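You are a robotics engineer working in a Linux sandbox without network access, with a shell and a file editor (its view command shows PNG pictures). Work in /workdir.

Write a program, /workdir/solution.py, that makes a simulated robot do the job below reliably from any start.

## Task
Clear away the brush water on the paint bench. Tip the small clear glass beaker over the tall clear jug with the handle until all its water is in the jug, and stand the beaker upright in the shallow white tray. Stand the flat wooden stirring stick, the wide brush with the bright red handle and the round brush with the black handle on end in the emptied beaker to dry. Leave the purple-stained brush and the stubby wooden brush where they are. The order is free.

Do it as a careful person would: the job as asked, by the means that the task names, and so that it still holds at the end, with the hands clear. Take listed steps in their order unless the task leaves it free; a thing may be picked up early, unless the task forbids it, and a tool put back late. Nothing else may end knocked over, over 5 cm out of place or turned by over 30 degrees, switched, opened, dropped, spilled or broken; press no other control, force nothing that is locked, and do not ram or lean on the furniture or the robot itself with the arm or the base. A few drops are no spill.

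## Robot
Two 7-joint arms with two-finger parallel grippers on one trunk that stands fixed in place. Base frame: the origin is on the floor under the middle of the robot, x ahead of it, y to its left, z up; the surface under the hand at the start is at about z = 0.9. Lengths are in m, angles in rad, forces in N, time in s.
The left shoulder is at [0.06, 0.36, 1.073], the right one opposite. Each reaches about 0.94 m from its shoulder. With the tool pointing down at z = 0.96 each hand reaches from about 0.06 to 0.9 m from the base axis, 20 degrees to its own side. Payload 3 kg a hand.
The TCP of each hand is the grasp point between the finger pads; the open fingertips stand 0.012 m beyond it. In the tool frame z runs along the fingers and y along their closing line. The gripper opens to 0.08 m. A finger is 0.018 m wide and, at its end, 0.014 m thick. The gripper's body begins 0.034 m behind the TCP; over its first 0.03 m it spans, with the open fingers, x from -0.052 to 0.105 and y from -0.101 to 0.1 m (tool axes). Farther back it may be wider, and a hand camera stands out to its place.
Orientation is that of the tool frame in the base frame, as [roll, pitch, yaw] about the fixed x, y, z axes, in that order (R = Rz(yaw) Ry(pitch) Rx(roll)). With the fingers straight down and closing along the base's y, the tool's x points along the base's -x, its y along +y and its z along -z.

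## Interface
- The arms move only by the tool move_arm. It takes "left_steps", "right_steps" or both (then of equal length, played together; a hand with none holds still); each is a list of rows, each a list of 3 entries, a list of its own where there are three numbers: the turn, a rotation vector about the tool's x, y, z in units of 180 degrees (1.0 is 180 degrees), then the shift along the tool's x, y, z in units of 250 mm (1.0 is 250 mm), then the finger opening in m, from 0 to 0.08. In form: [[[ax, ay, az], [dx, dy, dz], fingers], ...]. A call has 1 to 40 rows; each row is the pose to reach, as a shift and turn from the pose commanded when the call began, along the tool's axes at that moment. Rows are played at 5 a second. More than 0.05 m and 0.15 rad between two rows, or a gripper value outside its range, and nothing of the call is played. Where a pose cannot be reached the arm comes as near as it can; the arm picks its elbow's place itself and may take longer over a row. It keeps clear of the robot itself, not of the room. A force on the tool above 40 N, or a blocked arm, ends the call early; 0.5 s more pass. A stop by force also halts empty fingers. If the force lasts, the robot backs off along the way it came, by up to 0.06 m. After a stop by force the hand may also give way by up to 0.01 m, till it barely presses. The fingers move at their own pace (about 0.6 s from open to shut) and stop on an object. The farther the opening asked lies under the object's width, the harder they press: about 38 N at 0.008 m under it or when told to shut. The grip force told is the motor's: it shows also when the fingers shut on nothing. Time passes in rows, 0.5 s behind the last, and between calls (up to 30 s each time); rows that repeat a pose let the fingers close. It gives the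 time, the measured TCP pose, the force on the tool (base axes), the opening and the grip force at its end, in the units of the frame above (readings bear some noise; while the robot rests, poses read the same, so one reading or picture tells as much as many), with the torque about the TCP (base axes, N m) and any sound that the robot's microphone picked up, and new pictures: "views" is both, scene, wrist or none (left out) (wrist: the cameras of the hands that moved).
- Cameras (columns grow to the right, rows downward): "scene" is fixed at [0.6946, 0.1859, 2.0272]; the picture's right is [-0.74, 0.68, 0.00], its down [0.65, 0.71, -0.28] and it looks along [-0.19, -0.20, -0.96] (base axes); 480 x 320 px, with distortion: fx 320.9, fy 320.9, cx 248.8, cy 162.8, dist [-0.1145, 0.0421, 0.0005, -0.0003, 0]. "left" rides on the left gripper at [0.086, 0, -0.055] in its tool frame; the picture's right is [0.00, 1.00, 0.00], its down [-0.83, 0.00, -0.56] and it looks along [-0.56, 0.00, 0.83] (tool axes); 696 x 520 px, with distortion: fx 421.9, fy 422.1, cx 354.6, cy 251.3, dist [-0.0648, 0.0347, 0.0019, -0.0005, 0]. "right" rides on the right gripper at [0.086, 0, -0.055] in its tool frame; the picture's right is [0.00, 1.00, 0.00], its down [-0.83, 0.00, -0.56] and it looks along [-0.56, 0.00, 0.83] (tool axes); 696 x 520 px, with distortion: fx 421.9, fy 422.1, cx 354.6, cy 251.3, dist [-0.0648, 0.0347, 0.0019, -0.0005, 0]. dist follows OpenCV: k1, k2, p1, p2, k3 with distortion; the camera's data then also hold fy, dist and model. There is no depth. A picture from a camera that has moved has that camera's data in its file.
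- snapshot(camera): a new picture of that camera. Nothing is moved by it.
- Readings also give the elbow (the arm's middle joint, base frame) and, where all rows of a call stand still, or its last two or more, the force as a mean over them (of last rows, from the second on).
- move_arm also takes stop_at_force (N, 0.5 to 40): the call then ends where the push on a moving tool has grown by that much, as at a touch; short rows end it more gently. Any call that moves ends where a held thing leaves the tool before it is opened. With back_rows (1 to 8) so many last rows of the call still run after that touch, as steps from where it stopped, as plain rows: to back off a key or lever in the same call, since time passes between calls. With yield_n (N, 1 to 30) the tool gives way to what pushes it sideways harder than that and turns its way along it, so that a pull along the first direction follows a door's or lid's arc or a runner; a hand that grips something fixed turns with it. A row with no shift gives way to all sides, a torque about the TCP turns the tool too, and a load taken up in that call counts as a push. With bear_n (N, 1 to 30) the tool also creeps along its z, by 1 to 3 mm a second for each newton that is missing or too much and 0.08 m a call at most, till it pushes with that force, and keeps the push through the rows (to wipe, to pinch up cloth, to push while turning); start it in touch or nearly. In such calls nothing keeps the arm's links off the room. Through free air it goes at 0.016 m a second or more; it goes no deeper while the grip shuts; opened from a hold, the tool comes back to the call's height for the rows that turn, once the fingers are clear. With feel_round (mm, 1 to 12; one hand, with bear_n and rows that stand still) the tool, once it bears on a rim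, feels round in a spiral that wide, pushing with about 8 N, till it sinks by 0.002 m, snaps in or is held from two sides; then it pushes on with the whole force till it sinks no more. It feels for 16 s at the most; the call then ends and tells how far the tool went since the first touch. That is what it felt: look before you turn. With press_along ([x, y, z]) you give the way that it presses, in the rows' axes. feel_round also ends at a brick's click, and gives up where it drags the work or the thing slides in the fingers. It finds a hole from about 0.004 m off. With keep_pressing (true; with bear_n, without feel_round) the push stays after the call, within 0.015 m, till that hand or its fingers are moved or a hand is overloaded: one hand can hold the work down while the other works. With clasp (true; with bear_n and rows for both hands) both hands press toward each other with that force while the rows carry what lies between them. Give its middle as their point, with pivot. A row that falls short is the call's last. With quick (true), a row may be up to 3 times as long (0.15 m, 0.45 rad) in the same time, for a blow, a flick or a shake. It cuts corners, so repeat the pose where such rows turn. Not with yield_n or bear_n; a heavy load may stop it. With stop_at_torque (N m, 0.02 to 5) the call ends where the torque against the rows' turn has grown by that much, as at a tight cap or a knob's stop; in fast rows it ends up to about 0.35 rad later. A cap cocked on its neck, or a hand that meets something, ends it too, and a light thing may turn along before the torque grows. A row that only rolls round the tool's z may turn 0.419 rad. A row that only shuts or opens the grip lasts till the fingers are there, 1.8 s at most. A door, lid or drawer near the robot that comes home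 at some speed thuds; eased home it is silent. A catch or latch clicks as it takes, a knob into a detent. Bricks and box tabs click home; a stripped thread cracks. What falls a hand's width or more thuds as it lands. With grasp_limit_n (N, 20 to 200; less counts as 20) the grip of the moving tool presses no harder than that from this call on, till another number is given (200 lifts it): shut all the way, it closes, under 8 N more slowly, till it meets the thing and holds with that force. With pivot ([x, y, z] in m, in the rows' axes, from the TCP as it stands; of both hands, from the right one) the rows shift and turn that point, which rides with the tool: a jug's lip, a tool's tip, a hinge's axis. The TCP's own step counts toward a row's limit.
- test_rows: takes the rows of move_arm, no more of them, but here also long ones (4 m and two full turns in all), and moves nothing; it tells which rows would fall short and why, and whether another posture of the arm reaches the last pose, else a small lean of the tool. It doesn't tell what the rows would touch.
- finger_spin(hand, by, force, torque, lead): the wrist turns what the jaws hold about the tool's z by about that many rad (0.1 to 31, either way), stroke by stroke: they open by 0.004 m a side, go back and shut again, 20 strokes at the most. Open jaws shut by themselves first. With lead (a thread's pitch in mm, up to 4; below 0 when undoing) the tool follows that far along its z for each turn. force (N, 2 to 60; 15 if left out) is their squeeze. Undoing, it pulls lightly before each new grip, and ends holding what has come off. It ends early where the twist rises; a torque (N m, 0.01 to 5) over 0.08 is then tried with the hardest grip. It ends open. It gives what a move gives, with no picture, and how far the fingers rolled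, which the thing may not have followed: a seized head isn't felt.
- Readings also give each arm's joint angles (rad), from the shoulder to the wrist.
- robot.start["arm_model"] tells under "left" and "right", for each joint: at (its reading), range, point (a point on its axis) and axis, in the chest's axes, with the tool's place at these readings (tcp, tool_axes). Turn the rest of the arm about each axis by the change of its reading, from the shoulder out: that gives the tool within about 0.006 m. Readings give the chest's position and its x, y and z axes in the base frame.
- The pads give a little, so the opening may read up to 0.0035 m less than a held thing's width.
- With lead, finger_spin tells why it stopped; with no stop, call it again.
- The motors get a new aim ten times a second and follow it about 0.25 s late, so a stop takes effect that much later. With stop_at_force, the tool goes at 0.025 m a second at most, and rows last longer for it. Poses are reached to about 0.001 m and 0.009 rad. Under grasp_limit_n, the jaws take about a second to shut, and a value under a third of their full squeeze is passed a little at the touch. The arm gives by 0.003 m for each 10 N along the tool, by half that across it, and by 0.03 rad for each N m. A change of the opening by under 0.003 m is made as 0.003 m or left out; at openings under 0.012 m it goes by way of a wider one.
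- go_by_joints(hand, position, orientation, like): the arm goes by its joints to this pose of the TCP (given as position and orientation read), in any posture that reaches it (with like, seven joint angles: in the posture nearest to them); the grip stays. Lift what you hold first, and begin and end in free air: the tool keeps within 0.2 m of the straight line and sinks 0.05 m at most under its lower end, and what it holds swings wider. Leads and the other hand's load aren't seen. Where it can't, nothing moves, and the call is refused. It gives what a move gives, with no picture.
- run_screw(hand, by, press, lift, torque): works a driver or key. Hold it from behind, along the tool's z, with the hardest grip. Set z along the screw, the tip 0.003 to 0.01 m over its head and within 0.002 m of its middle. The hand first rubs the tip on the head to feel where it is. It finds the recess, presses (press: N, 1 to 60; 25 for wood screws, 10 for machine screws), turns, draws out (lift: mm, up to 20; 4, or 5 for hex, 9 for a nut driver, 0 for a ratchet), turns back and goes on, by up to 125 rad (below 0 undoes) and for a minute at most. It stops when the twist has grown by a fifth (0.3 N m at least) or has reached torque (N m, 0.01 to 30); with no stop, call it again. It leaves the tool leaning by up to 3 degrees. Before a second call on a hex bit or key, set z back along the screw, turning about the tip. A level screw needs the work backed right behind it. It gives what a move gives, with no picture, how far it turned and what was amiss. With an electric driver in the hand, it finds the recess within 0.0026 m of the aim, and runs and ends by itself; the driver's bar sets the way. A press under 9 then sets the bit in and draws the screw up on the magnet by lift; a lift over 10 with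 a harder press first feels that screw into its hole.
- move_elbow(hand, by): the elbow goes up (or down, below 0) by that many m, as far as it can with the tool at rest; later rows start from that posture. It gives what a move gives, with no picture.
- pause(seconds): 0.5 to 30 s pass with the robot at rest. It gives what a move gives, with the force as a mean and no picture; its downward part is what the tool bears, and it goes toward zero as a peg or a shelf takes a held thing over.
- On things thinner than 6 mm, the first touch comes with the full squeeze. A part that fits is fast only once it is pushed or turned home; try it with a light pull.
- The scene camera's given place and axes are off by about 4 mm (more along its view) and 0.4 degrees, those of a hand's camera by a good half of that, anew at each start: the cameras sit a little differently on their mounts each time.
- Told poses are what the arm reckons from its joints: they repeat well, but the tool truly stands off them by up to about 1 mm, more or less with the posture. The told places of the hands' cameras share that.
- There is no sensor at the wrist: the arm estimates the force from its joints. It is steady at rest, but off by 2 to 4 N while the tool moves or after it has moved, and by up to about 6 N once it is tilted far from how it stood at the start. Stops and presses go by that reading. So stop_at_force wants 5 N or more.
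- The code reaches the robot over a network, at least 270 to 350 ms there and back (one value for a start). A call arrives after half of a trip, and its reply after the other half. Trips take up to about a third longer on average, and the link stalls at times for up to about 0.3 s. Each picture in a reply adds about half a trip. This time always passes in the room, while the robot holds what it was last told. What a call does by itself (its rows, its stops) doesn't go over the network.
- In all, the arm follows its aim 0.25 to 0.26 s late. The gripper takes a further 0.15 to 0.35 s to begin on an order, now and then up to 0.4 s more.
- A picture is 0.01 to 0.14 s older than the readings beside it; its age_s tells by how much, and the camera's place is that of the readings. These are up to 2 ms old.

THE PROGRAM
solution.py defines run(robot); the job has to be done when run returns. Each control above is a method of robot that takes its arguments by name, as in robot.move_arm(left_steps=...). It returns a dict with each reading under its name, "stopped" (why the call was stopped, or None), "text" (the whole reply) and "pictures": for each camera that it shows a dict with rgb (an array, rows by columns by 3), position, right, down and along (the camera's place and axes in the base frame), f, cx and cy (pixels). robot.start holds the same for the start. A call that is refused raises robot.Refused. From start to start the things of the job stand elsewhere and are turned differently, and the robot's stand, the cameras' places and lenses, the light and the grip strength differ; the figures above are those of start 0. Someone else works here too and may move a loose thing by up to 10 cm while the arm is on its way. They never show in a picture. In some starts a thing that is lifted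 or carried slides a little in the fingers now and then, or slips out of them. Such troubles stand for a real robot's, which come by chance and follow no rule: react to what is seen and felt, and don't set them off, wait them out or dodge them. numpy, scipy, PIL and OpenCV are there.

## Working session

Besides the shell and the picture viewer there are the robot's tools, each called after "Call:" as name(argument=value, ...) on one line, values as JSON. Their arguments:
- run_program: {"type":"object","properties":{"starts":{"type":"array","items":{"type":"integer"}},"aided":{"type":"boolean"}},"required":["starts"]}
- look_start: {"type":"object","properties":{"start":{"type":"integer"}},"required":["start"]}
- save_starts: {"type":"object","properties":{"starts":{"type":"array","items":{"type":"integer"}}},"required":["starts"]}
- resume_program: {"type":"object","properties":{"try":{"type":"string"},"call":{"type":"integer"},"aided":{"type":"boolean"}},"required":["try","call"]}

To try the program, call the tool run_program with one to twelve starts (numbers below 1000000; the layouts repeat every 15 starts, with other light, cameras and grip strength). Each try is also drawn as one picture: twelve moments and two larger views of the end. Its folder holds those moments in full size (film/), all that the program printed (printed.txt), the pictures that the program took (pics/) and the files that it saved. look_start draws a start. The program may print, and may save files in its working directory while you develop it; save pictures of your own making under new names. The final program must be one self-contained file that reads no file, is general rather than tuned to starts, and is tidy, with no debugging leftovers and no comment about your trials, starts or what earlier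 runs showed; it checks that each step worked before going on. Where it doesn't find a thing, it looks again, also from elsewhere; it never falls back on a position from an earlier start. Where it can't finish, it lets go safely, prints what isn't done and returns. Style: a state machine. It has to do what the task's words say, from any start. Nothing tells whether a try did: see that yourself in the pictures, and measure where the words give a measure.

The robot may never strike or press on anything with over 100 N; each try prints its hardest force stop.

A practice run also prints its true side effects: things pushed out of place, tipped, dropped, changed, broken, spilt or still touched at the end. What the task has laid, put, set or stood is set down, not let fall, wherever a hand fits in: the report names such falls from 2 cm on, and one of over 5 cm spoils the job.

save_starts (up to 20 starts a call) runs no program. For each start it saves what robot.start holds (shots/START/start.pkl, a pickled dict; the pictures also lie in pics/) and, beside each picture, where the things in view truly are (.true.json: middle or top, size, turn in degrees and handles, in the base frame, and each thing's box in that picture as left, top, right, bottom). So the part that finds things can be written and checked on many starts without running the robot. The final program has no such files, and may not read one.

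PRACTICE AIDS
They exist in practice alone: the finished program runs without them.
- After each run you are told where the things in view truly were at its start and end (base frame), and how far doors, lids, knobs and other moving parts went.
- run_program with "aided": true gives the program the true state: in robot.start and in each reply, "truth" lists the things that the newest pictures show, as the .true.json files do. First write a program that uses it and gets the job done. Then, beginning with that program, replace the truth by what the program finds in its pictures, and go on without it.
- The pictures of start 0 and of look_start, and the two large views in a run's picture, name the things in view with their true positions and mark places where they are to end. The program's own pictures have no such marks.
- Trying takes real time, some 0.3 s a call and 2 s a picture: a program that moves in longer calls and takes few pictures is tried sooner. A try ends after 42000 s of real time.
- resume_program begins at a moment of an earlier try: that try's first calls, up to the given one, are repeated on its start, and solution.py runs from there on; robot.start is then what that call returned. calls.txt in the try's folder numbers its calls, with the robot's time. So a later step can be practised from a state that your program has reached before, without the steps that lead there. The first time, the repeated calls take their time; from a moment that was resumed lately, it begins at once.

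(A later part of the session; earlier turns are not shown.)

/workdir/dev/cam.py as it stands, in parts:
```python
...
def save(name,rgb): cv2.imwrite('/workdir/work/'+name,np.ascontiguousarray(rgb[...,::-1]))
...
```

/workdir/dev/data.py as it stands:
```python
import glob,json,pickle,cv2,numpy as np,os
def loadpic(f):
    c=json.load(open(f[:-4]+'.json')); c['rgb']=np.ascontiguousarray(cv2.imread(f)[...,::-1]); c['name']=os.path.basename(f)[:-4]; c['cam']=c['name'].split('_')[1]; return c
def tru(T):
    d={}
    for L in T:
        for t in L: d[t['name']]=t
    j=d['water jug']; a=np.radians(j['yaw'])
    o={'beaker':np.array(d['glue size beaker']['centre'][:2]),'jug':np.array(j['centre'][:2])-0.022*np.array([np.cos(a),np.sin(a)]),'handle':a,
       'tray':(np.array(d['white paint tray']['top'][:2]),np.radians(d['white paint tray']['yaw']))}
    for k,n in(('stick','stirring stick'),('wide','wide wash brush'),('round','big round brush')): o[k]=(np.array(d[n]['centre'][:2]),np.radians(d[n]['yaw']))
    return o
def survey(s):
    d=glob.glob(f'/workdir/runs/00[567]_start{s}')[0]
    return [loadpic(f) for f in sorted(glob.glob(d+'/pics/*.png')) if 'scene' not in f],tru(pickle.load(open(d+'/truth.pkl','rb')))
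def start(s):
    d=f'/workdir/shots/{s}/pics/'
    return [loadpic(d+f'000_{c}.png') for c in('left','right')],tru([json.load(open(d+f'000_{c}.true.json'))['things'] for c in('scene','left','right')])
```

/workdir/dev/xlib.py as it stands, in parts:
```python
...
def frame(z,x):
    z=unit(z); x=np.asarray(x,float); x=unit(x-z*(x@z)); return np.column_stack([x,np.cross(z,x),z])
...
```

View /workdir/work/a.png

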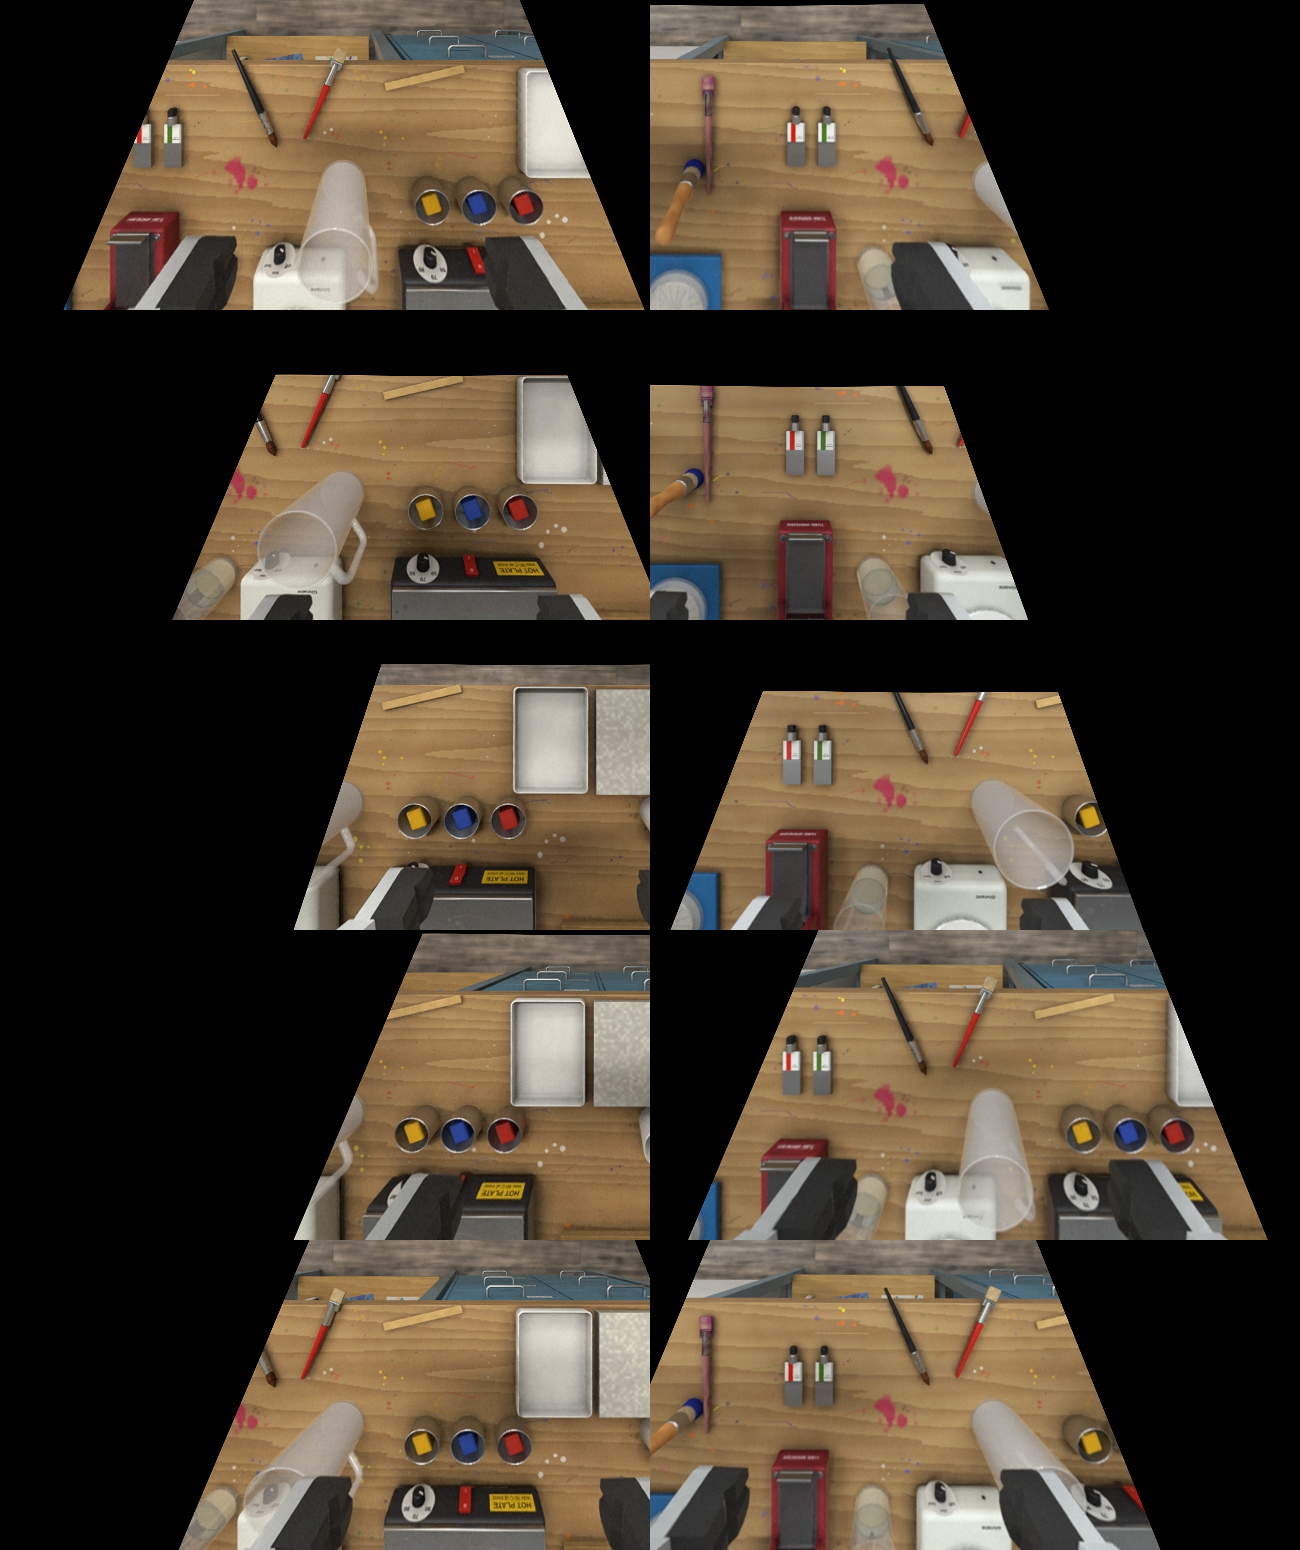

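```bash
cd /workdir/dev && cat > p0_head.py <<'EOF'
"""Clear away the brush water.

A state machine for a two-armed robot. It surveys the bench with the hand
cameras, pinches the beaker by its wall, empties it into the jug, stands it in
the tray and then stands the stick and the two brushes in it, bristles up.
Every thing is looked at again just before it is approached, every path is
checked against a model of the bench and of both arms, and every step is
checked by eye or by touch before the next one begins.
"""
import itertools
from collections import Counter, namedtuple

import cv2
import numpy as np
from scipy import ndimage
from scipy.spatial.transform import Rotation

TABLE = 0.9
UP = np.array([0.0, 0.0, 1.0])
HANDS = ("right", "left")
OTHER = {"right": "left", "left": "right"}
AREA = ((0.38, 1.04), (-0.82, 0.62))    # x and y range in which things are sought

Vessel = namedtuple("Vessel", "foot rim height tint")
BEAKER = Vessel(foot=0.034, rim=0.041, height=0.09, tint=0.07)
JUG = Vessel(foot=0.047, rim=0.0535, height=0.14, tint=0.2)
TRAY = (0.2, 0.14, 0.025)               # length, width, height
TRAY_FLOOR = 0.004


# ---------------------------------------------------------------- geometry

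def unit(v):
    v = np.asarray(v, float)
    return v / (np.linalg.norm(v, axis=-1, keepdims=True) + 1e-12)


def heading(angle):
    """Level unit vector(s) at this angle from the base's x axis."""
    angle = np.asarray(angle, float)
    return np.stack([np.cos(angle), np.sin(angle), 0 * angle], -1)


def azimuth(v):
    return np.arctan2(v[..., 1], v[..., 0])


def wrap(angle):
    return (angle + np.pi) % (2 * np.pi) - np.pi


def turn(vector):
    """Rotation matrices of rotation vectors, of any leading shape."""
    vector = np.asarray(vector, float)
    flat = Rotation.from_rotvec(vector.reshape(-1, 3)).as_matrix()
    return flat.reshape(vector.shape[:-1] + (3, 3))


def turn_vector(matrix):
    flat = Rotation.from_matrix(matrix.reshape(-1, 3, 3)).as_rotvec()
    return flat.reshape(matrix.shape[:-2] + (3,))


def axes_from(z, x):
    """Frame(s) with this z axis and the x axis nearest to x."""
    z, x = np.broadcast_arrays(unit(z), np.asarray(x, float))
    y = unit(np.cross(z, x))
    return np.stack([np.cross(y, z), y, z], -1)


def pose(axes, place):
    """4x4 pose(s)."""
    axes, place = np.asarray(axes, float), np.asarray(place, float)
    result = np.zeros(np.broadcast_shapes(axes.shape[:-2], place.shape[:-1]) + (4, 4))
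    result[..., :3, :3], result[..., :3, 3], result[..., 3, 3] = axes, place, 1
    return result


def shifted(poses, by):
    return pose(poses[..., :3, :3], poses[..., :3, 3] + by)


def apply(poses, points):
    """Points (m, 3) carried by pose(s) (..., 4, 4): (..., m, 3)."""
    return points @ np.swapaxes(poses[..., :3, :3], -1, -2) + poses[..., None, :3, 3]


def gap(a, b):
    """Distance and angle between poses."""
    angle = turn_vector(np.swapaxes(a[..., :3, :3], -1, -2) @ b[..., :3, :3])
    return np.linalg.norm(a[..., :3, 3] - b[..., :3, 3], axis=-1), np.linalg.norm(angle, axis=-1)


def box_corners(low, high):
    return np.array(list(itertools.product(*zip(low, high))))


def finger_boxes(opening):
    """Tips and stems of both fingers, as (low, high) corners in the tool frame."""
    boxes = []
    for side in (1, -1):
        for half, thick, back, front in ((0.009, 0.015, -0.01, 0.012), (0.011, 0.026, -0.034, -0.01)):
            ys = sorted((side * opening / 2, side * (opening / 2 + thick)))
            boxes.append(((-half, ys[0], back), (half, ys[1], front)))
    return boxes


EOF
cat > p1_view.py <<'EOF'
# ---------------------------------------------------------------- pictures

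LIGHT, PALE, RED, SEEN = range(4)


class View:
    """A hand camera's picture, with its colours told relative to the bench's wood.

    The channels are logarithmic: LIGHT is brightness, PALE is blue over red
    (0 on wood, about 0.55 on anything grey) and RED is red over green. SEEN is
    0 outside the picture and on the camera's own fingers.
    """

    def __init__(self, picture, tool, opening, wood=None):
        self.eye = np.array(picture["position"], float)
        axes = np.array([picture[name] for name in ("right", "down", "along")], float).T
        self.axes = Rotation.from_matrix(axes).as_matrix()
        self.focal = np.array([picture["f"], picture.get("fy", picture["f"])])
        self.centre = np.array([picture["cx"], picture["cy"]])
        self.distortion = picture.get("dist", np.zeros(5))
        smooth = cv2.GaussianBlur(np.asarray(picture["rgb"], np.float32), (0, 0), 0.9)
        r, g, b = np.moveaxis(np.log(smooth + 8), -1, 0)
        seen = np.ones(r.shape, np.uint8)
        for low, high in finger_boxes(opening):
            corners = box_corners(np.array(low) - 0.003, np.array(high) + 0.003)
            outline = cv2.convexHull(self.project(apply(tool, corners)).astype(np.int32))
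            cv2.fillConvexPoly(seen, outline, 0)
        self.image = np.dstack([(r + g + b) / 3, b - r, r - g, seen]).astype(np.float32)
        self.wood = self._wood_colour(wood)
        self.image[..., :SEEN] -= self.wood

    def _wood_colour(self, guess):
        colours = self.sample(Grid(((0.55, 0.95), AREA[1]), 0.005).points(TABLE))
        colours = colours[colours[..., SEEN] > 0.99, :SEEN]
        wood = np.median(colours, 0) if guess is None else guess
        for _ in range(3):
            alike = colours[(np.abs(colours - wood) < (0.5, 0.12, 0.07)).all(1)]
            if len(alike) > 150:
                wood = np.median(alike, 0)
        return wood

    def project(self, points):
        """Pixel coordinates; far outside the picture for what the lens can't see."""
        local = ((points - self.eye) @ self.axes).astype(np.float32)
        depth = np.maximum(local[..., 2], 1e-3)
        x, y = np.clip(local[..., 0] / depth, -2, 2), np.clip(local[..., 1] / depth, -2, 2)
        k1, k2, p1, p2, k3 = map(float, self.distortion)
        r2 = x * x + y * y
        radial = 1 + r2 * (k1 + r2 * (k2 + r2 * k3))
        radial = np.maximum(radial, 0.7)
        bent = np.stack([x * radial + 2 * p1 * x * y + p2 * (r2 + 2 * x * x),
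                         y * radial + 2 * p2 * x * y + p1 * (r2 + 2 * y * y)], -1)
        return (bent * self.focal + self.centre).astype(np.float32)

    def sample(self, points, image=None):
        """The channels at the pixels that show these points (..., 3)."""
        image = self.image if image is None else image
        pixels = self.project(points).reshape(-1, 2)
        padded = np.pad(pixels, ((0, -len(pixels) % 256), (0, 0))).reshape(-1, 256, 2)
        values = cv2.remap(image, padded, None, cv2.INTER_LINEAR)
        return values.reshape(-1, image.shape[2])[:len(pixels)].reshape(points.shape[:-1] + (-1,))

    def across(self, points, tangents, outward, pixels):
        """Steps of so many pixels across an outline, pointing out of the thing."""
        rays = points - self.eye
        normals = unit(np.cross(tangents, rays))
        normals *= np.where((normals * outward).sum(-1, keepdims=True) < 0, -1, 1)
        return normals * np.linalg.norm(rays, axis=-1, keepdims=True) * pixels / self.focal[0]


class Grid:
    """Square cells over a part of the bench; rows run along x and columns along y."""

    def __init__(self, area, cell):
        self.cell = cell
        self.xs, self.ys = (np.arange(low, high, cell) for low, high in area)
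        self.shape = (len(self.xs), len(self.ys))

    def points(self, z):
        return np.stack(np.broadcast_arrays(self.xs[:, None], self.ys[None, :], z), -1)

    def index(self, points):
        """Row and column of the cells nearest to the points."""
        return tuple(np.clip(np.rint((points[..., i] - marks[0]) / self.cell).astype(int), 0, len(marks) - 1)
                     for i, marks in enumerate((self.xs, self.ys)))

    def offsets(self, reach):
        """The x and y of the cells of a filter kernel."""
        steps = np.arange(-round(reach / self.cell), round(reach / self.cell) + 1) * self.cell
        return np.meshgrid(steps, steps, indexing="ij")

    def peaks(self, scores, count, apart):
        """(row, column) of the best local maxima."""
        tops = np.argwhere(scores == ndimage.maximum_filter(scores, int(2 * apart / self.cell) | 1))
        return [tuple(top) for top in tops[np.argsort(-scores[tuple(tops.T)])[:count]]]


EOF
cat >> data.py <<'EOF'
def module(*parts):
    import types
    src=''.join(open(f).read() for p in parts for f in sorted(glob.glob(f'/workdir/dev/p{p}_*.py')))
    open('/workdir/dev/_m.py','w').write(src); import importlib,_m; return importlib.reload(_m)
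def toolof(M,c):
    A=np.array([c[k] for k in('right','down','along')]).T
    Ct=np.array([[0,1,0],[-0.8266,0,-0.5627],[-0.5627,0,0.8266]]).T
    R=A@Ct.T; return M.pose(R,np.array(c['position'])-R@[0.086,0,-0.055])
def views(M,P):
    W={};V=[]
    for c in P:
        v=M.View(c,toolof(M,c),c.get('opening',0.08),W.get(c['cam'])); W.setdefault(c['cam'],v.wood); v.rgb=c['rgb']; v.name=c['name']; V.append(v)
    return V
EOF
cat > t3.py <<'EOF'
from data import *
M=module(0,1); np.set_printoptions(precision=2,suppress=True,linewidth=200)
offs=np.arange(-8,9,1.)*0.001
for nm,S in(('beaker',M.BEAKER),('jug',M.JUG)):
  acc={k:[] for k in('farrim','nearrim','side','base')}
  for s in range(15,30):
    P,T=survey(s)
    for v in views(M,P):
        c=np.array([*T[nm],0.9])
        if np.linalg.norm(c-v.eye)>0.55: continue
        a=M.azimuth(v.eye-c)
        for k,ang,r,z in(('farrim',a+np.pi+np.linspace(-1,1,9),S.rim,S.height),('nearrim',a+np.linspace(-1,1,9),S.rim,S.height),('base',a+np.linspace(-1,1,9),S.foot,0.001)):
            h=M.heading(ang); f=v.sample(c+h[:,None]*(r+offs)[None,:,None]+M.UP*z); acc[k]+=[x for x in f if x[:,3].min()>.99]
        d=np.linalg.norm((v.eye-c)[:2]); rr=S.foot+(S.rim-S.foot)*(v.eye[2]-.9)/S.height
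        if d>rr*1.3:
          for sg in(1,-1):
            h=M.heading(a+sg*np.arccos(rr/d))
            for t in(.3,.5,.7):
                x=v.sample(c+h*(S.foot+(S.rim-S.foot)*t+offs)[:,None]+M.UP*S.height*t)
                if x[:,3].min()>.99: acc['side'].append(x)
  for k,a in acc.items():
    a=np.array(a); a=a-a[:,-2:].mean(1,keepdims=True); print(nm,k,len(a)); print(np.median(a,0)[:,:2].T)
EOF
python3 t3.py
```

```text
beaker farrim 370
[[ 0.16  0.16  0.16  0.16  0.16  0.14  0.13  0.1   0.07  0.03  0.02  0.01  0.   -0.   -0.   -0.    0.  ]
 [ 0.24  0.24  0.24  0.24  0.23  0.23  0.19  0.14  0.08  0.04  0.02  0.01  0.    0.    0.   -0.    0.  ]]
beaker nearrim 414
[[ 0.07  0.08  0.08  0.09  0.09  0.08  0.08  0.07  0.06  0.04  0.02  0.01  0.01  0.    0.    0.   -0.  ]
 [ 0.11  0.11  0.11  0.12  0.12  0.11  0.11  0.09  0.07  0.05  0.03  0.02  0.01  0.01  0.    0.   -0.  ]]
beaker side 267
[[ 0.18  0.17  0.17  0.16  0.15  0.13  0.1   0.03  0.01 -0.   -0.01 -0.01 -0.01 -0.   -0.   -0.    0.  ]
 [ 0.33  0.31  0.29  0.26  0.23  0.19  0.13  0.08  0.03  0.01  0.01  0.   -0.   -0.   -0.   -0.    0.  ]]
beaker base 464
[[ 0.18  0.16  0.13  0.1   0.05  0.01 -0.04 -0.07 -0.07 -0.06 -0.05 -0.04 -0.03 -0.02 -0.01 -0.    0.  ]
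 [ 0.27  0.26  0.24  0.22  0.19  0.16  0.11  0.07  0.04  0.02  0.01  0.    0.    0.    0.    0.   -0.  ]]
jug farrim 340
[[ 0.26  0.26  0.25  0.24  0.23  0.2   0.16  0.1   0.07  0.04  0.02  0.01  0.    0.    0.   -0.    0.  ]
 [ 0.3   0.28  0.23  0.19  0.14  0.09  0.06  0.04  0.02  0.01  0.01  0.    0.    0.    0.    0.   -0.  ]]
jug nearrim 440
[[-0.    0.01  0.05  0.08  0.1   0.11  0.12  0.1   0.08  0.05  0.03  0.02  0.01  0.01  0.    0.   -0.  ]
 [ 0.04  0.04  0.06  0.07  0.08  0.08  0.07  0.06  0.05  0.04  0.03  0.02  0.01  0.01  0.    0.   -0.  ]]
jug side 311
[[ 0.28  0.27  0.26  0.24  0.21  0.17  0.11  0.06  0.03  0.01  0.   -0.   -0.   -0.   -0.   -0.    0.  ]
 [ 0.32  0.3   0.27  0.24  0.22  0.18  0.13  0.07  0.03  0.02  0.01  0.01  0.    0.    0.    0.   -0.  ]]
jug base 511
[[ 0.19  0.18  0.15  0.12  0.09  0.06  0.03  0.02  0.01 -0.   -0.   -0.   -0.   -0.   -0.   -0.    0.  ]
 [ 0.39  0.37  0.33  0.29  0.24  0.19  0.14  0.09  0.05  0.03  0.01  0.01  0.01  0.    0.    0.   -0.  ]]
```

```bash
cd /workdir/dev && sed -i 's/^BEAKER = .*/BEAKER = Vessel(foot=0.033, rim=0.0405, height=0.09, tint=0.14)/; s/^JUG = .*/JUG = Vessel(foot=0.045, rim=0.052, height=0.14, tint=0.2)/' p0_head.py && cat > p2_find.py <<'EOF'
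# ---------------------------------------------------------------- finding things

Found = namedtuple("Found", "pose score")
GLASSY = np.array([0.5, 1.0, 0.0])      # what glass or white paint adds to the wood's colour


def climb(score, start, steps, rounds=4):
    """Pattern search for the best parameters; score takes rows of them."""
    moves = np.array(list(itertools.product((0, -1, 1), repeat=len(start))))
    best, steps = np.array(start, float), np.array(steps, float)
    for _ in range(rounds):
        for _ in range(8):
            scores = score(best + moves * steps)
            choice = np.argmax(scores)
            best = best + moves[choice] * steps
            if choice == 0:
                break
        steps = steps / 2
    return best, scores[choice]


def level_poses(values, z):
    """Poses of things standing at height z, from rows of x, y and, if given, heading."""
    angle = values[..., 2] if values.shape[-1] > 2 else 0 * values[..., 0]
    return pose(turn(UP * angle[..., None]), np.stack([values[..., 0], values[..., 1], 0 * angle + z], -1))


def views_of(views, place, count):
    """The nearest few views that show this place."""
    ring = place + 0.03 * heading(np.arange(8) * np.pi / 4)
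    showing = [view for view in views if view.sample(ring)[:, SEEN].mean() > 0.7]
    return sorted(showing, key=lambda view: np.linalg.norm(view.eye - place))[:count]


def area_round(place, reach):
    return tuple((max(low, place[i] - reach), min(high, place[i] + reach))
                 for i, (low, high) in enumerate(AREA))


def edge_steps(view, points, steps):
    """Colour just inside less colour just outside, and whether both are seen."""
    inside, outside = view.sample(points - steps), view.sample(points + steps)
    return (inside - outside)[..., :SEEN], (inside[..., SEEN] * outside[..., SEEN] > 0.99)


def mean_seen(values, seen):
    """Mean over all views' probes; what is barely seen counts for less."""
    return (sum((v * s).sum(-1) for v, s in zip(values, seen))
            / np.maximum(sum(s.sum(-1) for s in seen), 0.7 * seen[0].shape[-1]))


def vessel_outline(view, shape, foot, on_white):
    """Probes on a vessel's outline, from the middle of its foot: places, steps and signs."""
    toward = view.eye - foot
    flare = (shape.rim - shape.foot) / shape.height
    facing = azimuth(toward)
    half = np.arccos(min((shape.foot + flare * toward[2]) / np.hypot(*toward[:2]), 1))
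    circle = np.linspace(0, 2 * np.pi, 40, endpoint=False)
    rings = [(circle, shape.rim, shape.height, 1)]
    if on_white:
        rings.append((circle, DISC_RADIUS, DISC_HEIGHT, -1))
    else:
        rings.append((facing + np.linspace(-1.3, 1.3, 16), shape.foot, 0.002, 1))
    parts = [(heading(a) * radius + UP * z, heading(a + np.pi / 2), heading(a), sign + 0 * a)
             for a, radius, z, sign in rings]
    zs = np.linspace(0.1, 0.9, 10)[:, None] * shape.height
    for out in heading(facing + np.array([half, -half])):
        parts.append((out * (shape.foot + flare * zs) + UP * zs, UP + out * flare + 0 * zs,
                      out + 0 * zs, np.full(len(zs), float(half > 0))))
    places, tangents, outward, signs = map(np.concatenate, zip(*parts))
    return places, view.across(foot + places, tangents, outward, 2.5), signs


def fit_vessel(views, shape, foot, on_white):
    views = views_of(views, foot + UP * shape.height / 2, 5)
    if not views:
        return Found(pose(np.eye(3), foot), 0.0)
    outlines = [vessel_outline(view, shape, foot, on_white) for view in views]

    def score(values):
        feet = level_poses(values, foot[2])[:, None, :3, 3]
        values, seen = [], []
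        for view, (places, steps, signs) in zip(views, outlines):
            step, both = edge_steps(view, feet + places, steps)
            values.append(np.tanh(np.where(signs < 0, -step[..., PALE], step @ GLASSY) / shape.tint))
            seen.append(both & (signs != 0))
        return mean_seen(values, seen)

    best, value = climb(score, foot[:2], (0.003, 0.003))
    return Found(level_poses(best, foot[2]), value)


def find_vessel(views, shape, area=AREA, floor=TABLE, on_white=False, not_near=None):
    """The best upright vessel of this shape: its circles vote for places, its outline decides."""
    grid = Grid(area, 0.003)
    circles = [(shape.rim, shape.height, 1),
               (DISC_RADIUS, DISC_HEIGHT, -1) if on_white else (shape.foot, 0.0, 1)]
    kx, ky = grid.offsets(shape.rim + 0.008)
    radii = np.hypot(kx, ky) + 1e-9
    votes, cover = np.zeros(grid.shape), np.zeros(grid.shape)
    for view, (radius, z, sign) in itertools.product(views, circles):
        plane = view.sample(grid.points(floor + z))
        seen = cv2.erode((plane[..., SEEN] > 0.99).astype(np.float32), np.ones((3, 3)))
        slopes = np.array(np.gradient(plane[..., PALE]))
        slopes *= sign * seen / (np.hypot(*slopes) + 0.04)
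        ring = np.exp(-((radii - radius) / 0.003) ** 2)
        ring /= ring.sum()
        for slope, k in zip(slopes, (kx, ky)):
            votes -= cv2.filter2D(slope, -1, ring * k / radii, borderType=cv2.BORDER_CONSTANT)
        cover += cv2.filter2D(seen, -1, ring, borderType=cv2.BORDER_CONSTANT)
    votes /= cover + 1.5
    feet = grid.points(floor)
    if not_near is not None:
        votes[np.linalg.norm((feet - not_near)[..., :2], axis=-1) < 0.08] = -1
    fits = [fit_vessel(views, shape, feet[top], on_white) for top in grid.peaks(votes, 5, 0.012)]
    return max(fits, key=lambda fit: fit.score)


def jug_handle(views, foot):
    """Heading of the jug's handle: where a pale upright bar stands off its wall."""
    angles = np.radians(np.arange(0, 360, 3))
    bars = foot + heading(angles)[:, None] * HANDLE_REACH + UP * np.linspace(0.055, 0.11, 7)[:, None]
    values, seen = [], []
    for view in views_of(views, foot + UP * 0.08, 8):
        steps = unit(np.cross(UP, bars - view.eye)) * 0.011
        middle, left, right = (view.sample(bars + steps * side) for side in (0, 1, -1))
        ridge = np.minimum(*((middle - flank)[..., :SEEN] @ GLASSY for flank in (left, right)))
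        values.append(np.tanh(ridge / 0.1))
        seen.append(middle[..., SEEN] * left[..., SEEN] * right[..., SEEN] > 0.99)
    return angles[np.argmax(mean_seen(values, seen))] if values else 0.0


def mosaic(views, grid, z, channel):
    """Median over the views of a function of the colour, on a level plane; NaN where unseen."""
    planes = [view.sample(grid.points(z)) for view in views]
    stack = np.sort([np.where(p[..., SEEN] > 0.99, channel(p), np.nan) for p in planes], 0)
    count = (~np.isnan(stack)).sum(0)[None]
    middle = [np.take_along_axis(stack, np.maximum(i, 0), 0)[0] for i in ((count - 1) // 2, count // 2)]
    return (middle[0] + middle[1]) / 2


def best_turns(grid, image, kernel, reach, angles):
    """For every cell the best match of a turned template, and the angle of it."""
    kx, ky = grid.offsets(reach)
    matches = np.array([
        cv2.filter2D(image, -1, kernel(kx * np.cos(a) + ky * np.sin(a), ky * np.cos(a) - kx * np.sin(a)),
                     borderType=cv2.BORDER_CONSTANT) for a in angles])
    return matches.max(0), angles[matches.argmax(0)]


def share(mask):
    return mask / mask.sum()


def whiteness(colour):
    return np.clip(colour[..., PALE] / 0.4, 0, 1) * np.clip(colour[..., LIGHT] / 0.3 + 0.4, 0, 1)


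def fit_tray(views, start):
    views = views_of(views, np.array([*start[:2], TABLE]), 4)
    if not views:
        return Found(level_poses(start, TABLE), 0.0)
    sides = []
    for axis, sign in itertools.product((0, 1), (1, -1)):
        out, along = np.eye(3)[axis] * sign, np.eye(3)[1 - axis]
        marks = np.linspace(-0.42, 0.42, 14)[:, None] * TRAY[1 - axis]
        sides.append((out * TRAY[axis] / 2 + along * marks + UP * TRAY[2], out + 0 * marks))
    rim, outward = map(np.concatenate, zip(*sides))
    floor = box_corners((-0.07, -0.04, TRAY_FLOOR), (0.07, 0.04, TRAY_FLOOR))[::2]
    floor = np.concatenate([floor, floor * (0, 1, 1), floor * (1, 0, 1)])

    def score(values):
        poses = level_poses(values, TABLE)
        values, seen, white, shown = [], [], [], []
        for view in views:
            outer, lip, wall = (view.sample(apply(poses, rim + outward * d)) for d in (0.003, -0.002, -0.009))
            values.append(np.tanh((lip - outer)[..., :SEEN] @ GLASSY / 0.3)
                          + np.tanh((lip - wall)[..., LIGHT] / 0.15) / 2)
            seen.append(outer[..., SEEN] * wall[..., SEEN] > 0.99)
            inside = view.sample(apply(poses, floor))
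            white.append(whiteness(inside))
            shown.append(inside[..., SEEN] > 0.99)
        return mean_seen(values, seen) * mean_seen(white, shown)

    best, value = climb(score, start, (0.004, 0.004, 0.04))
    return Found(level_poses(best, TABLE), value)


def find_tray(views, area=AREA):
    """The white rectangle of the tray's size that has a raised lip all round."""
    def template(u, v):
        beyond = np.maximum(abs(u) - TRAY[0] / 2, abs(v) - TRAY[1] / 2)
        return share(beyond < 0) - share((beyond > 0) & (beyond < 0.015))

    grid = Grid(area, 0.004)
    image = np.nan_to_num(mosaic(views, grid, TABLE + TRAY[2], whiteness), nan=0.3)
    match, angle = best_turns(grid, image, template, 0.145, np.radians(np.arange(0, 180, 6)))
    places = grid.points(TABLE)
    fits = [fit_tray(views, np.array([*places[top][:2], angle[top]])) for top in grid.peaks(match, 4, 0.03)]
    return max(fits, key=lambda fit: fit.score)


def redness(colour):
    return np.clip((colour[..., RED] - 0.15) / 0.7, 0, 1)


def blackness(colour):
    return np.clip((-colour[..., LIGHT] - 0.15) / 0.6, 0, 1) * np.clip(colour[..., PALE] / 0.3, 0.3, 1)


def birchness(colour):
    """Greater on the stick's light wood than on the bench or on anything white."""
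    off_colour = np.maximum(abs(colour[..., PALE] - 0.03) - 0.1, 0)
    return np.clip(2.5 * (colour[..., LIGHT] - 1.5 * colour[..., RED] - 3 * off_colour), -1, 1.6)


# A rod's frame has its origin at the end that goes down, x along it and z up as it lies.
# handle is the length of its evenly coloured part and radii are the half widths at both ends of that.
Rod = namedtuple("Rod", "name length handle radii thickness head likeness grips")
RODS = {
    "stick": Rod("stirring stick", 0.16, 0.16, (0.008, 0.008), 0.005, 0.008, birchness, (0.146, 0.134)),
    "wide": Rod("wide red brush", 0.196, 0.12, (0.0035, 0.007), 0.014, 0.012, redness, (0.141, 0.13)),
    "round": Rod("round black brush", 0.214, 0.14, (0.0035, 0.007), 0.014, 0.007, blackness, (0.168, 0.15)),
}


def rod_poses(values):
    """Rod poses from rows of the lower end's x, y, z, the heading and the rise."""
    tilt = turn(np.array([0.0, -1.0, 0.0]) * values[..., 4:5])
    return pose(turn(UP * values[..., 3:4]) @ tilt, values[..., :3])


def rod_score(views, rod, poses, span=(0.0, 1.0), pixels=2.5):
    """How well poses (n, 4, 4) fit a rod: both long edges, both ends of the handle and the ferrule."""
    marks = np.linspace(max(span[0], 0.004), min(span[1], rod.handle - 0.004), 20)
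    radius = np.interp(marks, (0, rod.handle), rod.radii)
    origin, along = poses[:, None, :3, 3], poses[:, None, :3, 0]
    spine = origin + along * marks[:, None]
    ends = [(mark, sign) for mark, sign in ((0.0, -1), (rod.handle, 1)) if span[0] <= mark <= span[1]]
    ferrule = [mark for mark in rod.handle + np.array([0.008, 0.016, 0.024]) if mark < min(span[1], rod.length)]
    values, seen = [], []
    for view in views:
        rays = spine - view.eye
        side = unit(np.cross(along, rays))
        step = np.linalg.norm(rays, axis=-1, keepdims=True) * pixels / view.focal[0]
        half = radius[:, None]
        if rod.handle == rod.length:
            flat = abs((side * poses[:, None, :3, 2]).sum(-1, keepdims=True))
            half = half * np.sqrt(np.maximum(1 - flat ** 2, 0)) + rod.thickness / 2 * flat
        inner, outer = np.maximum(half - step, 0), half + step
        colours = [view.sample(spine + side * offset) for offset in (inner, outer, -inner, -outer)]
        like = [rod.likeness(colour) for colour in colours]
        left, right = np.tanh(1.5 * (like[0] - like[1])), np.tanh(1.5 * (like[2] - like[3]))
        value = [0.6 * np.minimum(left, right) + 0.2 * (left + right)]
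        shown = [colours[1][..., SEEN] * colours[3][..., SEEN] > 0.99]
        for mark, sign in ends:
            reach = 1.5 * step[:, :1] * sign
            inside, outside = (view.sample(origin + along * (mark + d)) for d in (-reach, reach))
            value.append(np.tanh(1.5 * (rod.likeness(inside) - rod.likeness(outside))).repeat(2, -1))
            shown.append((outside[..., SEEN] > 0.99).repeat(2, -1))
        if ferrule:
            metal = view.sample(origin + along * np.array(ferrule)[:, None])
            value.append(np.clip(metal[..., PALE] / 0.3, 0, 1) * 2 - 1)
            shown.append(metal[..., SEEN] > 0.99)
        values.append(np.concatenate(value, -1))
        seen.append(np.concatenate(shown, -1))
    return mean_seen(values, seen)


def fit_rod(views, rod, start, level=True):
    """The rod nearest to this pose: at the same height and rise or, if not level, at any."""
    middle = apply(start, np.array([[rod.handle / 2, 0, 0]]))[0]
    views = views_of(views, middle, 5)
    if not views:
        return Found(start, 0.0)
    known = np.array([*middle, azimuth(start[:3, 0]), np.arcsin(start[2, 0])])
    free = [0, 1, 3] if level else [0, 1, 2, 3, 4]

    def poses(values):
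        full = np.tile(known, (len(values), 1))
        full[:, free] = values
        centred = rod_poses(full)
        return shifted(centred, -centred[:, :3, 0] * rod.handle / 2)

    steps = np.array([0.002, 0.002, 0.002, 0.03, 0.03])[free]
    rough, _ = climb(lambda v: rod_score(views, rod, poses(v), pixels=6), known[free], steps * 2, 2)
    best, value = climb(lambda v: rod_score(views, rod, poses(v)), rough, steps / 2, 3)
    return Found(poses(best[None])[0], value)


def rod_guesses(views, rod, area):
    """Rough poses of things on the bench that have the rod's colour and shape, either way round."""
    def template(u, v):
        along = abs(u) < rod.handle / 2
        beside = along & (abs(v) > rod.radii[1] + 0.001) & (abs(v) < rod.radii[1] + 0.007)
        beyond = ~along & (abs(u) < rod.handle / 2 + 0.008) & (abs(v) < 0.005)
        return share(along & (abs(v) < 0.8 * np.mean(rod.radii))) - 0.85 * share(beside) - 0.15 * share(beyond)

    grid, z = Grid(area, 0.002), TABLE + rod.thickness / 2
    image = mosaic(views, grid, z, rod.likeness)
    blurred = ndimage.median_filter(np.nan_to_num(image)[::5, ::5], 7)
    level = cv2.resize(blurred, image.shape[::-1])
    image = np.nan_to_num(np.clip(image - level, -0.3, 1))
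    match, angle = best_turns(grid, image, template, rod.handle / 2 + 0.012, np.radians(np.arange(0, 180, 4)))
    places = grid.points(z)
    flips = (0,) if rod.handle == rod.length else (0, np.pi)
    return [rod_poses(np.array([*(places[top] - heading(a) * rod.handle / 2), a, 0]))
            for top in grid.peaks(match, 4, 0.015) for a in angle[top] + flips]


def find_rod(views, rod, area=AREA):
    """The best rod of this kind that lies flat on the bench."""
    return max((fit_rod(views, rod, guess) for guess in rod_guesses(views, rod, area)), key=lambda fit: fit.score)


EOF
python3 - <<'EOF'
s=open('/workdir/dev/p0_head.py').read()
s=s.replace("TRAY_FLOOR = 0.004\n","TRAY_FLOOR = 0.004\nDISC_RADIUS, DISC_HEIGHT = 0.029, 0.006  # the tan layer in the beaker's bottom\nHANDLE_REACH = 0.087                    # from the jug's axis to the bar of its handle\n")
open('/workdir/dev/p0_head.py','w').write(s)
EOF
cat > t4.py <<'EOF'
from data import *; import time,sys
M=module(0,1,2); np.set_printoptions(precision=1,suppress=True,linewidth=200)
for s in (range(15,30) if sys.argv[1]=='s' else range(15)):
    P,T=(survey if sys.argv[1]=='s' else start)(s); t0=time.time(); V=views(M,P); o=f'{s} '
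    j=M.find_vessel(V,M.JUG); b=M.find_vessel(V,M.BEAKER,not_near=j.pose[:3,3]); t1=time.time()
    for n,f in(('jug',j),('beaker',b)): o+=f'{n[0]} {(f.pose[:2,3]-T[n])*1000} {f.score:.2f} '
    o+=f'h {np.degrees(M.wrap(M.jug_handle(V,j.pose[:3,3])-T["handle"])):.0f} '
    f=M.find_tray(V); o+=f't {(f.pose[:2,3]-T["tray"][0])*1000} {np.degrees(M.wrap(2*(M.azimuth(f.pose[:3,0])-T["tray"][1]))/2):.0f} {f.score:.2f} '; t2=time.time()
    for k,r in M.RODS.items():
        f=M.find_rod(V,r); c=M.apply(f.pose,np.array([[r.length/2,0,0]]))[0]; u=M.heading(T[k][1])[:2]; e=c[:2]-T[k][0]; da=M.azimuth(f.pose[:3,0])-T[k][1]
        o+=f'{k[0]} {np.array([e@u,e[1]*u[0]-e[0]*u[1]])*1000} {np.degrees(M.wrap(2*da)/2 if k=="stick" else M.wrap(da)):.0f} {f.score:.2f} '
    print(o,f'{t1-t0:.0f} {t2-t1:.0f} {time.time()-t2:.0f}',flush=True)
EOF
python3 t4.py s
```

```text
15 j [0.3 2.5] 0.50 b [ 0.5 -1.7] 0.87 h 0 t [-1.5  2. ] 0 1.37 s [-0.9 -0.8] 0 0.67 w [-1.  -0.5] -0 0.76 r [-2.8 -2.1] -0 0.88  2 0 5
16 j [0.8 0.5] 0.66 b [-3.4 -0.9] 0.78 h 0 t [-0.5  1. ] 0 1.27 s [ 0.4 -0.4] -0 0.72 w [-0.4  0.6] -0 0.86 r [-0.3  1.2] 0 0.86  2 0 4
17 j [ 1.2 -2.3] 0.51 b [ 1.1 -3.2] 0.75 h 4 t [-4.5 -1. ] -0 1.30 s [318.9 616.2] -74 0.79 w [2.1 0.9] -1 0.85 r [1.7 1. ] -0 0.80  1 0 4
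18 j [-2.4  2.5] 0.65 b [-4.9  1.3] 0.78 h 0 t [-6.   2.5] 1 1.29 s [ 3.9 -1.2] 0 0.79 w [-0.2 -2.4] 0 0.89 r [ 1.2 -1.3] 0 0.87  1 0 4
19 j [ 1.3 -2.7] 0.71 b [-0.4 -1.5] 0.82 h 3 t [-2.5  1. ] 0 1.25 s [-0.  -0.2] -1 0.53 w [ 1.5 -0.2] 0 0.71 r [ 1.5 -0.7] -1 0.87  2 0 5
20 j [-0.8  1.6] 0.64 b [1.5 0.4] 0.83 h 0 t [-2. -2.] 1 1.26 s [1.2 1.8] 0 0.74 w [2.9 0.5] 0 0.85 r [-2.8 -0.8] 0 0.85  2 0 4
21 j [-2.4 -0.3] 0.67 b [-1.7  1. ] 0.83 h 0 t [-1.5  0. ] -1 1.28 s [-477.3 -345.7] 31 0.52 w [0.3 1.8] -1 0.86 r [0.7 1.3] -1 0.83  2 0 5
22 j [ 1.7 -1.4] 0.57 b [-2.  -3.5] 0.75 h 2 t [-0.5  0.5] 0 1.30 s [-457.1  317.8] -41 0.54 w [ 3.7 -0.1] -0 0.88 r [ 3.2 -1.6] -0 0.83  2 0 5
23 j [-0.8  4.7] 0.54 b [-0.6  3. ] 0.90 h 3 t [-1. -2.] 1 1.08 s [210.9 586.7] 66 0.57 w [-0.  -2.4] 0 0.88 r [-0.  -3.3] 0 0.88  2 0 5
24 j [-0.1  2.4] 0.67 b [-0.7  0.4] 0.80 h 0 t [ 1. -1.] -0 1.36 s [-2.7  0.3] -0 0.66 w [ 1.4 -0.9] -0 0.86 r [ 0.7 -2. ] -0 0.88  2 0 6
25 j [ 0.9 -3. ] 0.59 b [ 1.6 -1.6] 0.81 h -2 t [-3.  0.] -1 1.31 s [-757.  -335.7] 78 0.58 w [ 0.5 -1.3] 0 0.67 r [ 0.6 -3.5] -1 0.85  2 1 5
26 j [-1.6  2.3] 0.57 b [-0.1 -0.2] 0.82 h -1 t [-4.  -2.5] -0 1.20 s [3.8 2.1] 1 0.63 w [ 0.6 -0.1] 0 0.86 r [-0.7  0.4] -0 0.86  2 0 5
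27 j [1.9 1.5] 0.84 b [-0.7  0.3] 0.87 h -1 t [0.  1.5] -0 1.28 s [ 1.  -1.2] 0 0.84 w [-0.1  0.6] 0 0.90 r [ 0.5 -0.4] -0 0.77  2 0 5
28 j [-0.2  0.6] 0.71 b [-0.9 -4.1] 0.85 h 0 t [-1.  0.] 0 1.26 s [-1.3 -0.9] 0 0.72 w [ 2.9 -1.7] 0 0.88 r [-4.5  1.4] 1 0.84  2 0 6
29 j [-1.2 -1. ] 0.61 b [-0.9 -2. ] 0.75 h -1 t [-0.5 -0.5] -0 1.33 s [2.7 0.9] 0 0.64 w [2.6 0.9] 0 0.86 r [2.3 2.6] 0 0.85  2 0 5
```

```bash
cd /workdir/dev && cat > t5.py <<'EOF'
from data import *; import time,sys; from cam import save
M=module(0,1,2); np.set_printoptions(precision=2,suppress=True,linewidth=200); r=M.RODS['stick']; ims=[]
for s in (17,19,21,22,23,25):
    P,T=survey(s); V=views(M,P)
    F=[M.fit_rod(V,r,g) for g in M.rod_guesses(V,r,M.AREA)]
    tp=M.rod_poses(np.array([*(T['stick'][0]-M.heading(T['stick'][1])[:2]*.08),.9025,T['stick'][1],0])); ft=M.fit_rod(V,r,tp)
    print(s,[(f.pose[:2,3],round(float(f.score),2)) for f in F],'true',ft.pose[:2,3],round(ft.score,2))
    g=M.Grid(M.AREA,0.002); im=np.nan_to_num(M.mosaic(V,g,.9025,r.likeness)); im=np.dstack([np.clip(im*90+110,0,255).astype(np.uint8)]*3).copy()
    for f in F:
        i,j=g.index(M.apply(f.pose,np.array([[0,0,0],[.16,0,0.]])))
        for a,b in zip(i,j): cv2.circle(im,(int(b),int(a)),4,(255,0,0),1)
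    ims.append(im)
save('a.png',np.vstack([np.hstack(ims[i:i+2]) for i in range(0,6,2)]))
EOF
python3 t5.py
```

```text
17 [(array([0.59, 0.04]), 0.75), (array([0.48, 0.45]), 0.33), (array([1.01, 0.47]), 0.79), (array([0.47, 0.25]), 0.35)] true [0.44 0.09] 0.75
19 [(array([0.52, 0.46]), 0.52), (array([0.52, 0.43]), 0.45), (array([ 0.49, -0.04]), 0.53), (array([0.52, 0.46]), 0.5)] true [ 0.49 -0.04] 0.53
21 [(array([0.52, 0.46]), 0.52), (array([0.52, 0.46]), 0.52), (array([ 0.52, -0.11]), 0.51), (array([ 0.47, -0.32]), 0.09)] true [0.6  0.02] 0.51
22 [(array([0.47, 0.46]), 0.54), (array([ 0.59, -0.07]), 0.51), (array([0.47, 0.43]), 0.49), (array([ 0.47, -0.79]), 0.22)] true [0.48 0.05] 0.51
23 [(array([0.47, 0.46]), 0.57), (array([0.47, 0.43]), 0.44), (array([ 0.45, -0.12]), 0.4), (array([ 0.45, -0.19]), 0.23)] true [ 0.45 -0.12] 0.4
25 [(array([0.48, 0.45]), 0.39), (array([ 0.89, -0.7 ]), 0.58), (array([ 0.51, -0.09]), 0.46), (array([ 0.84, -0.7 ]), 0.45)] true [ 0.51 -0.09] 0.45
```

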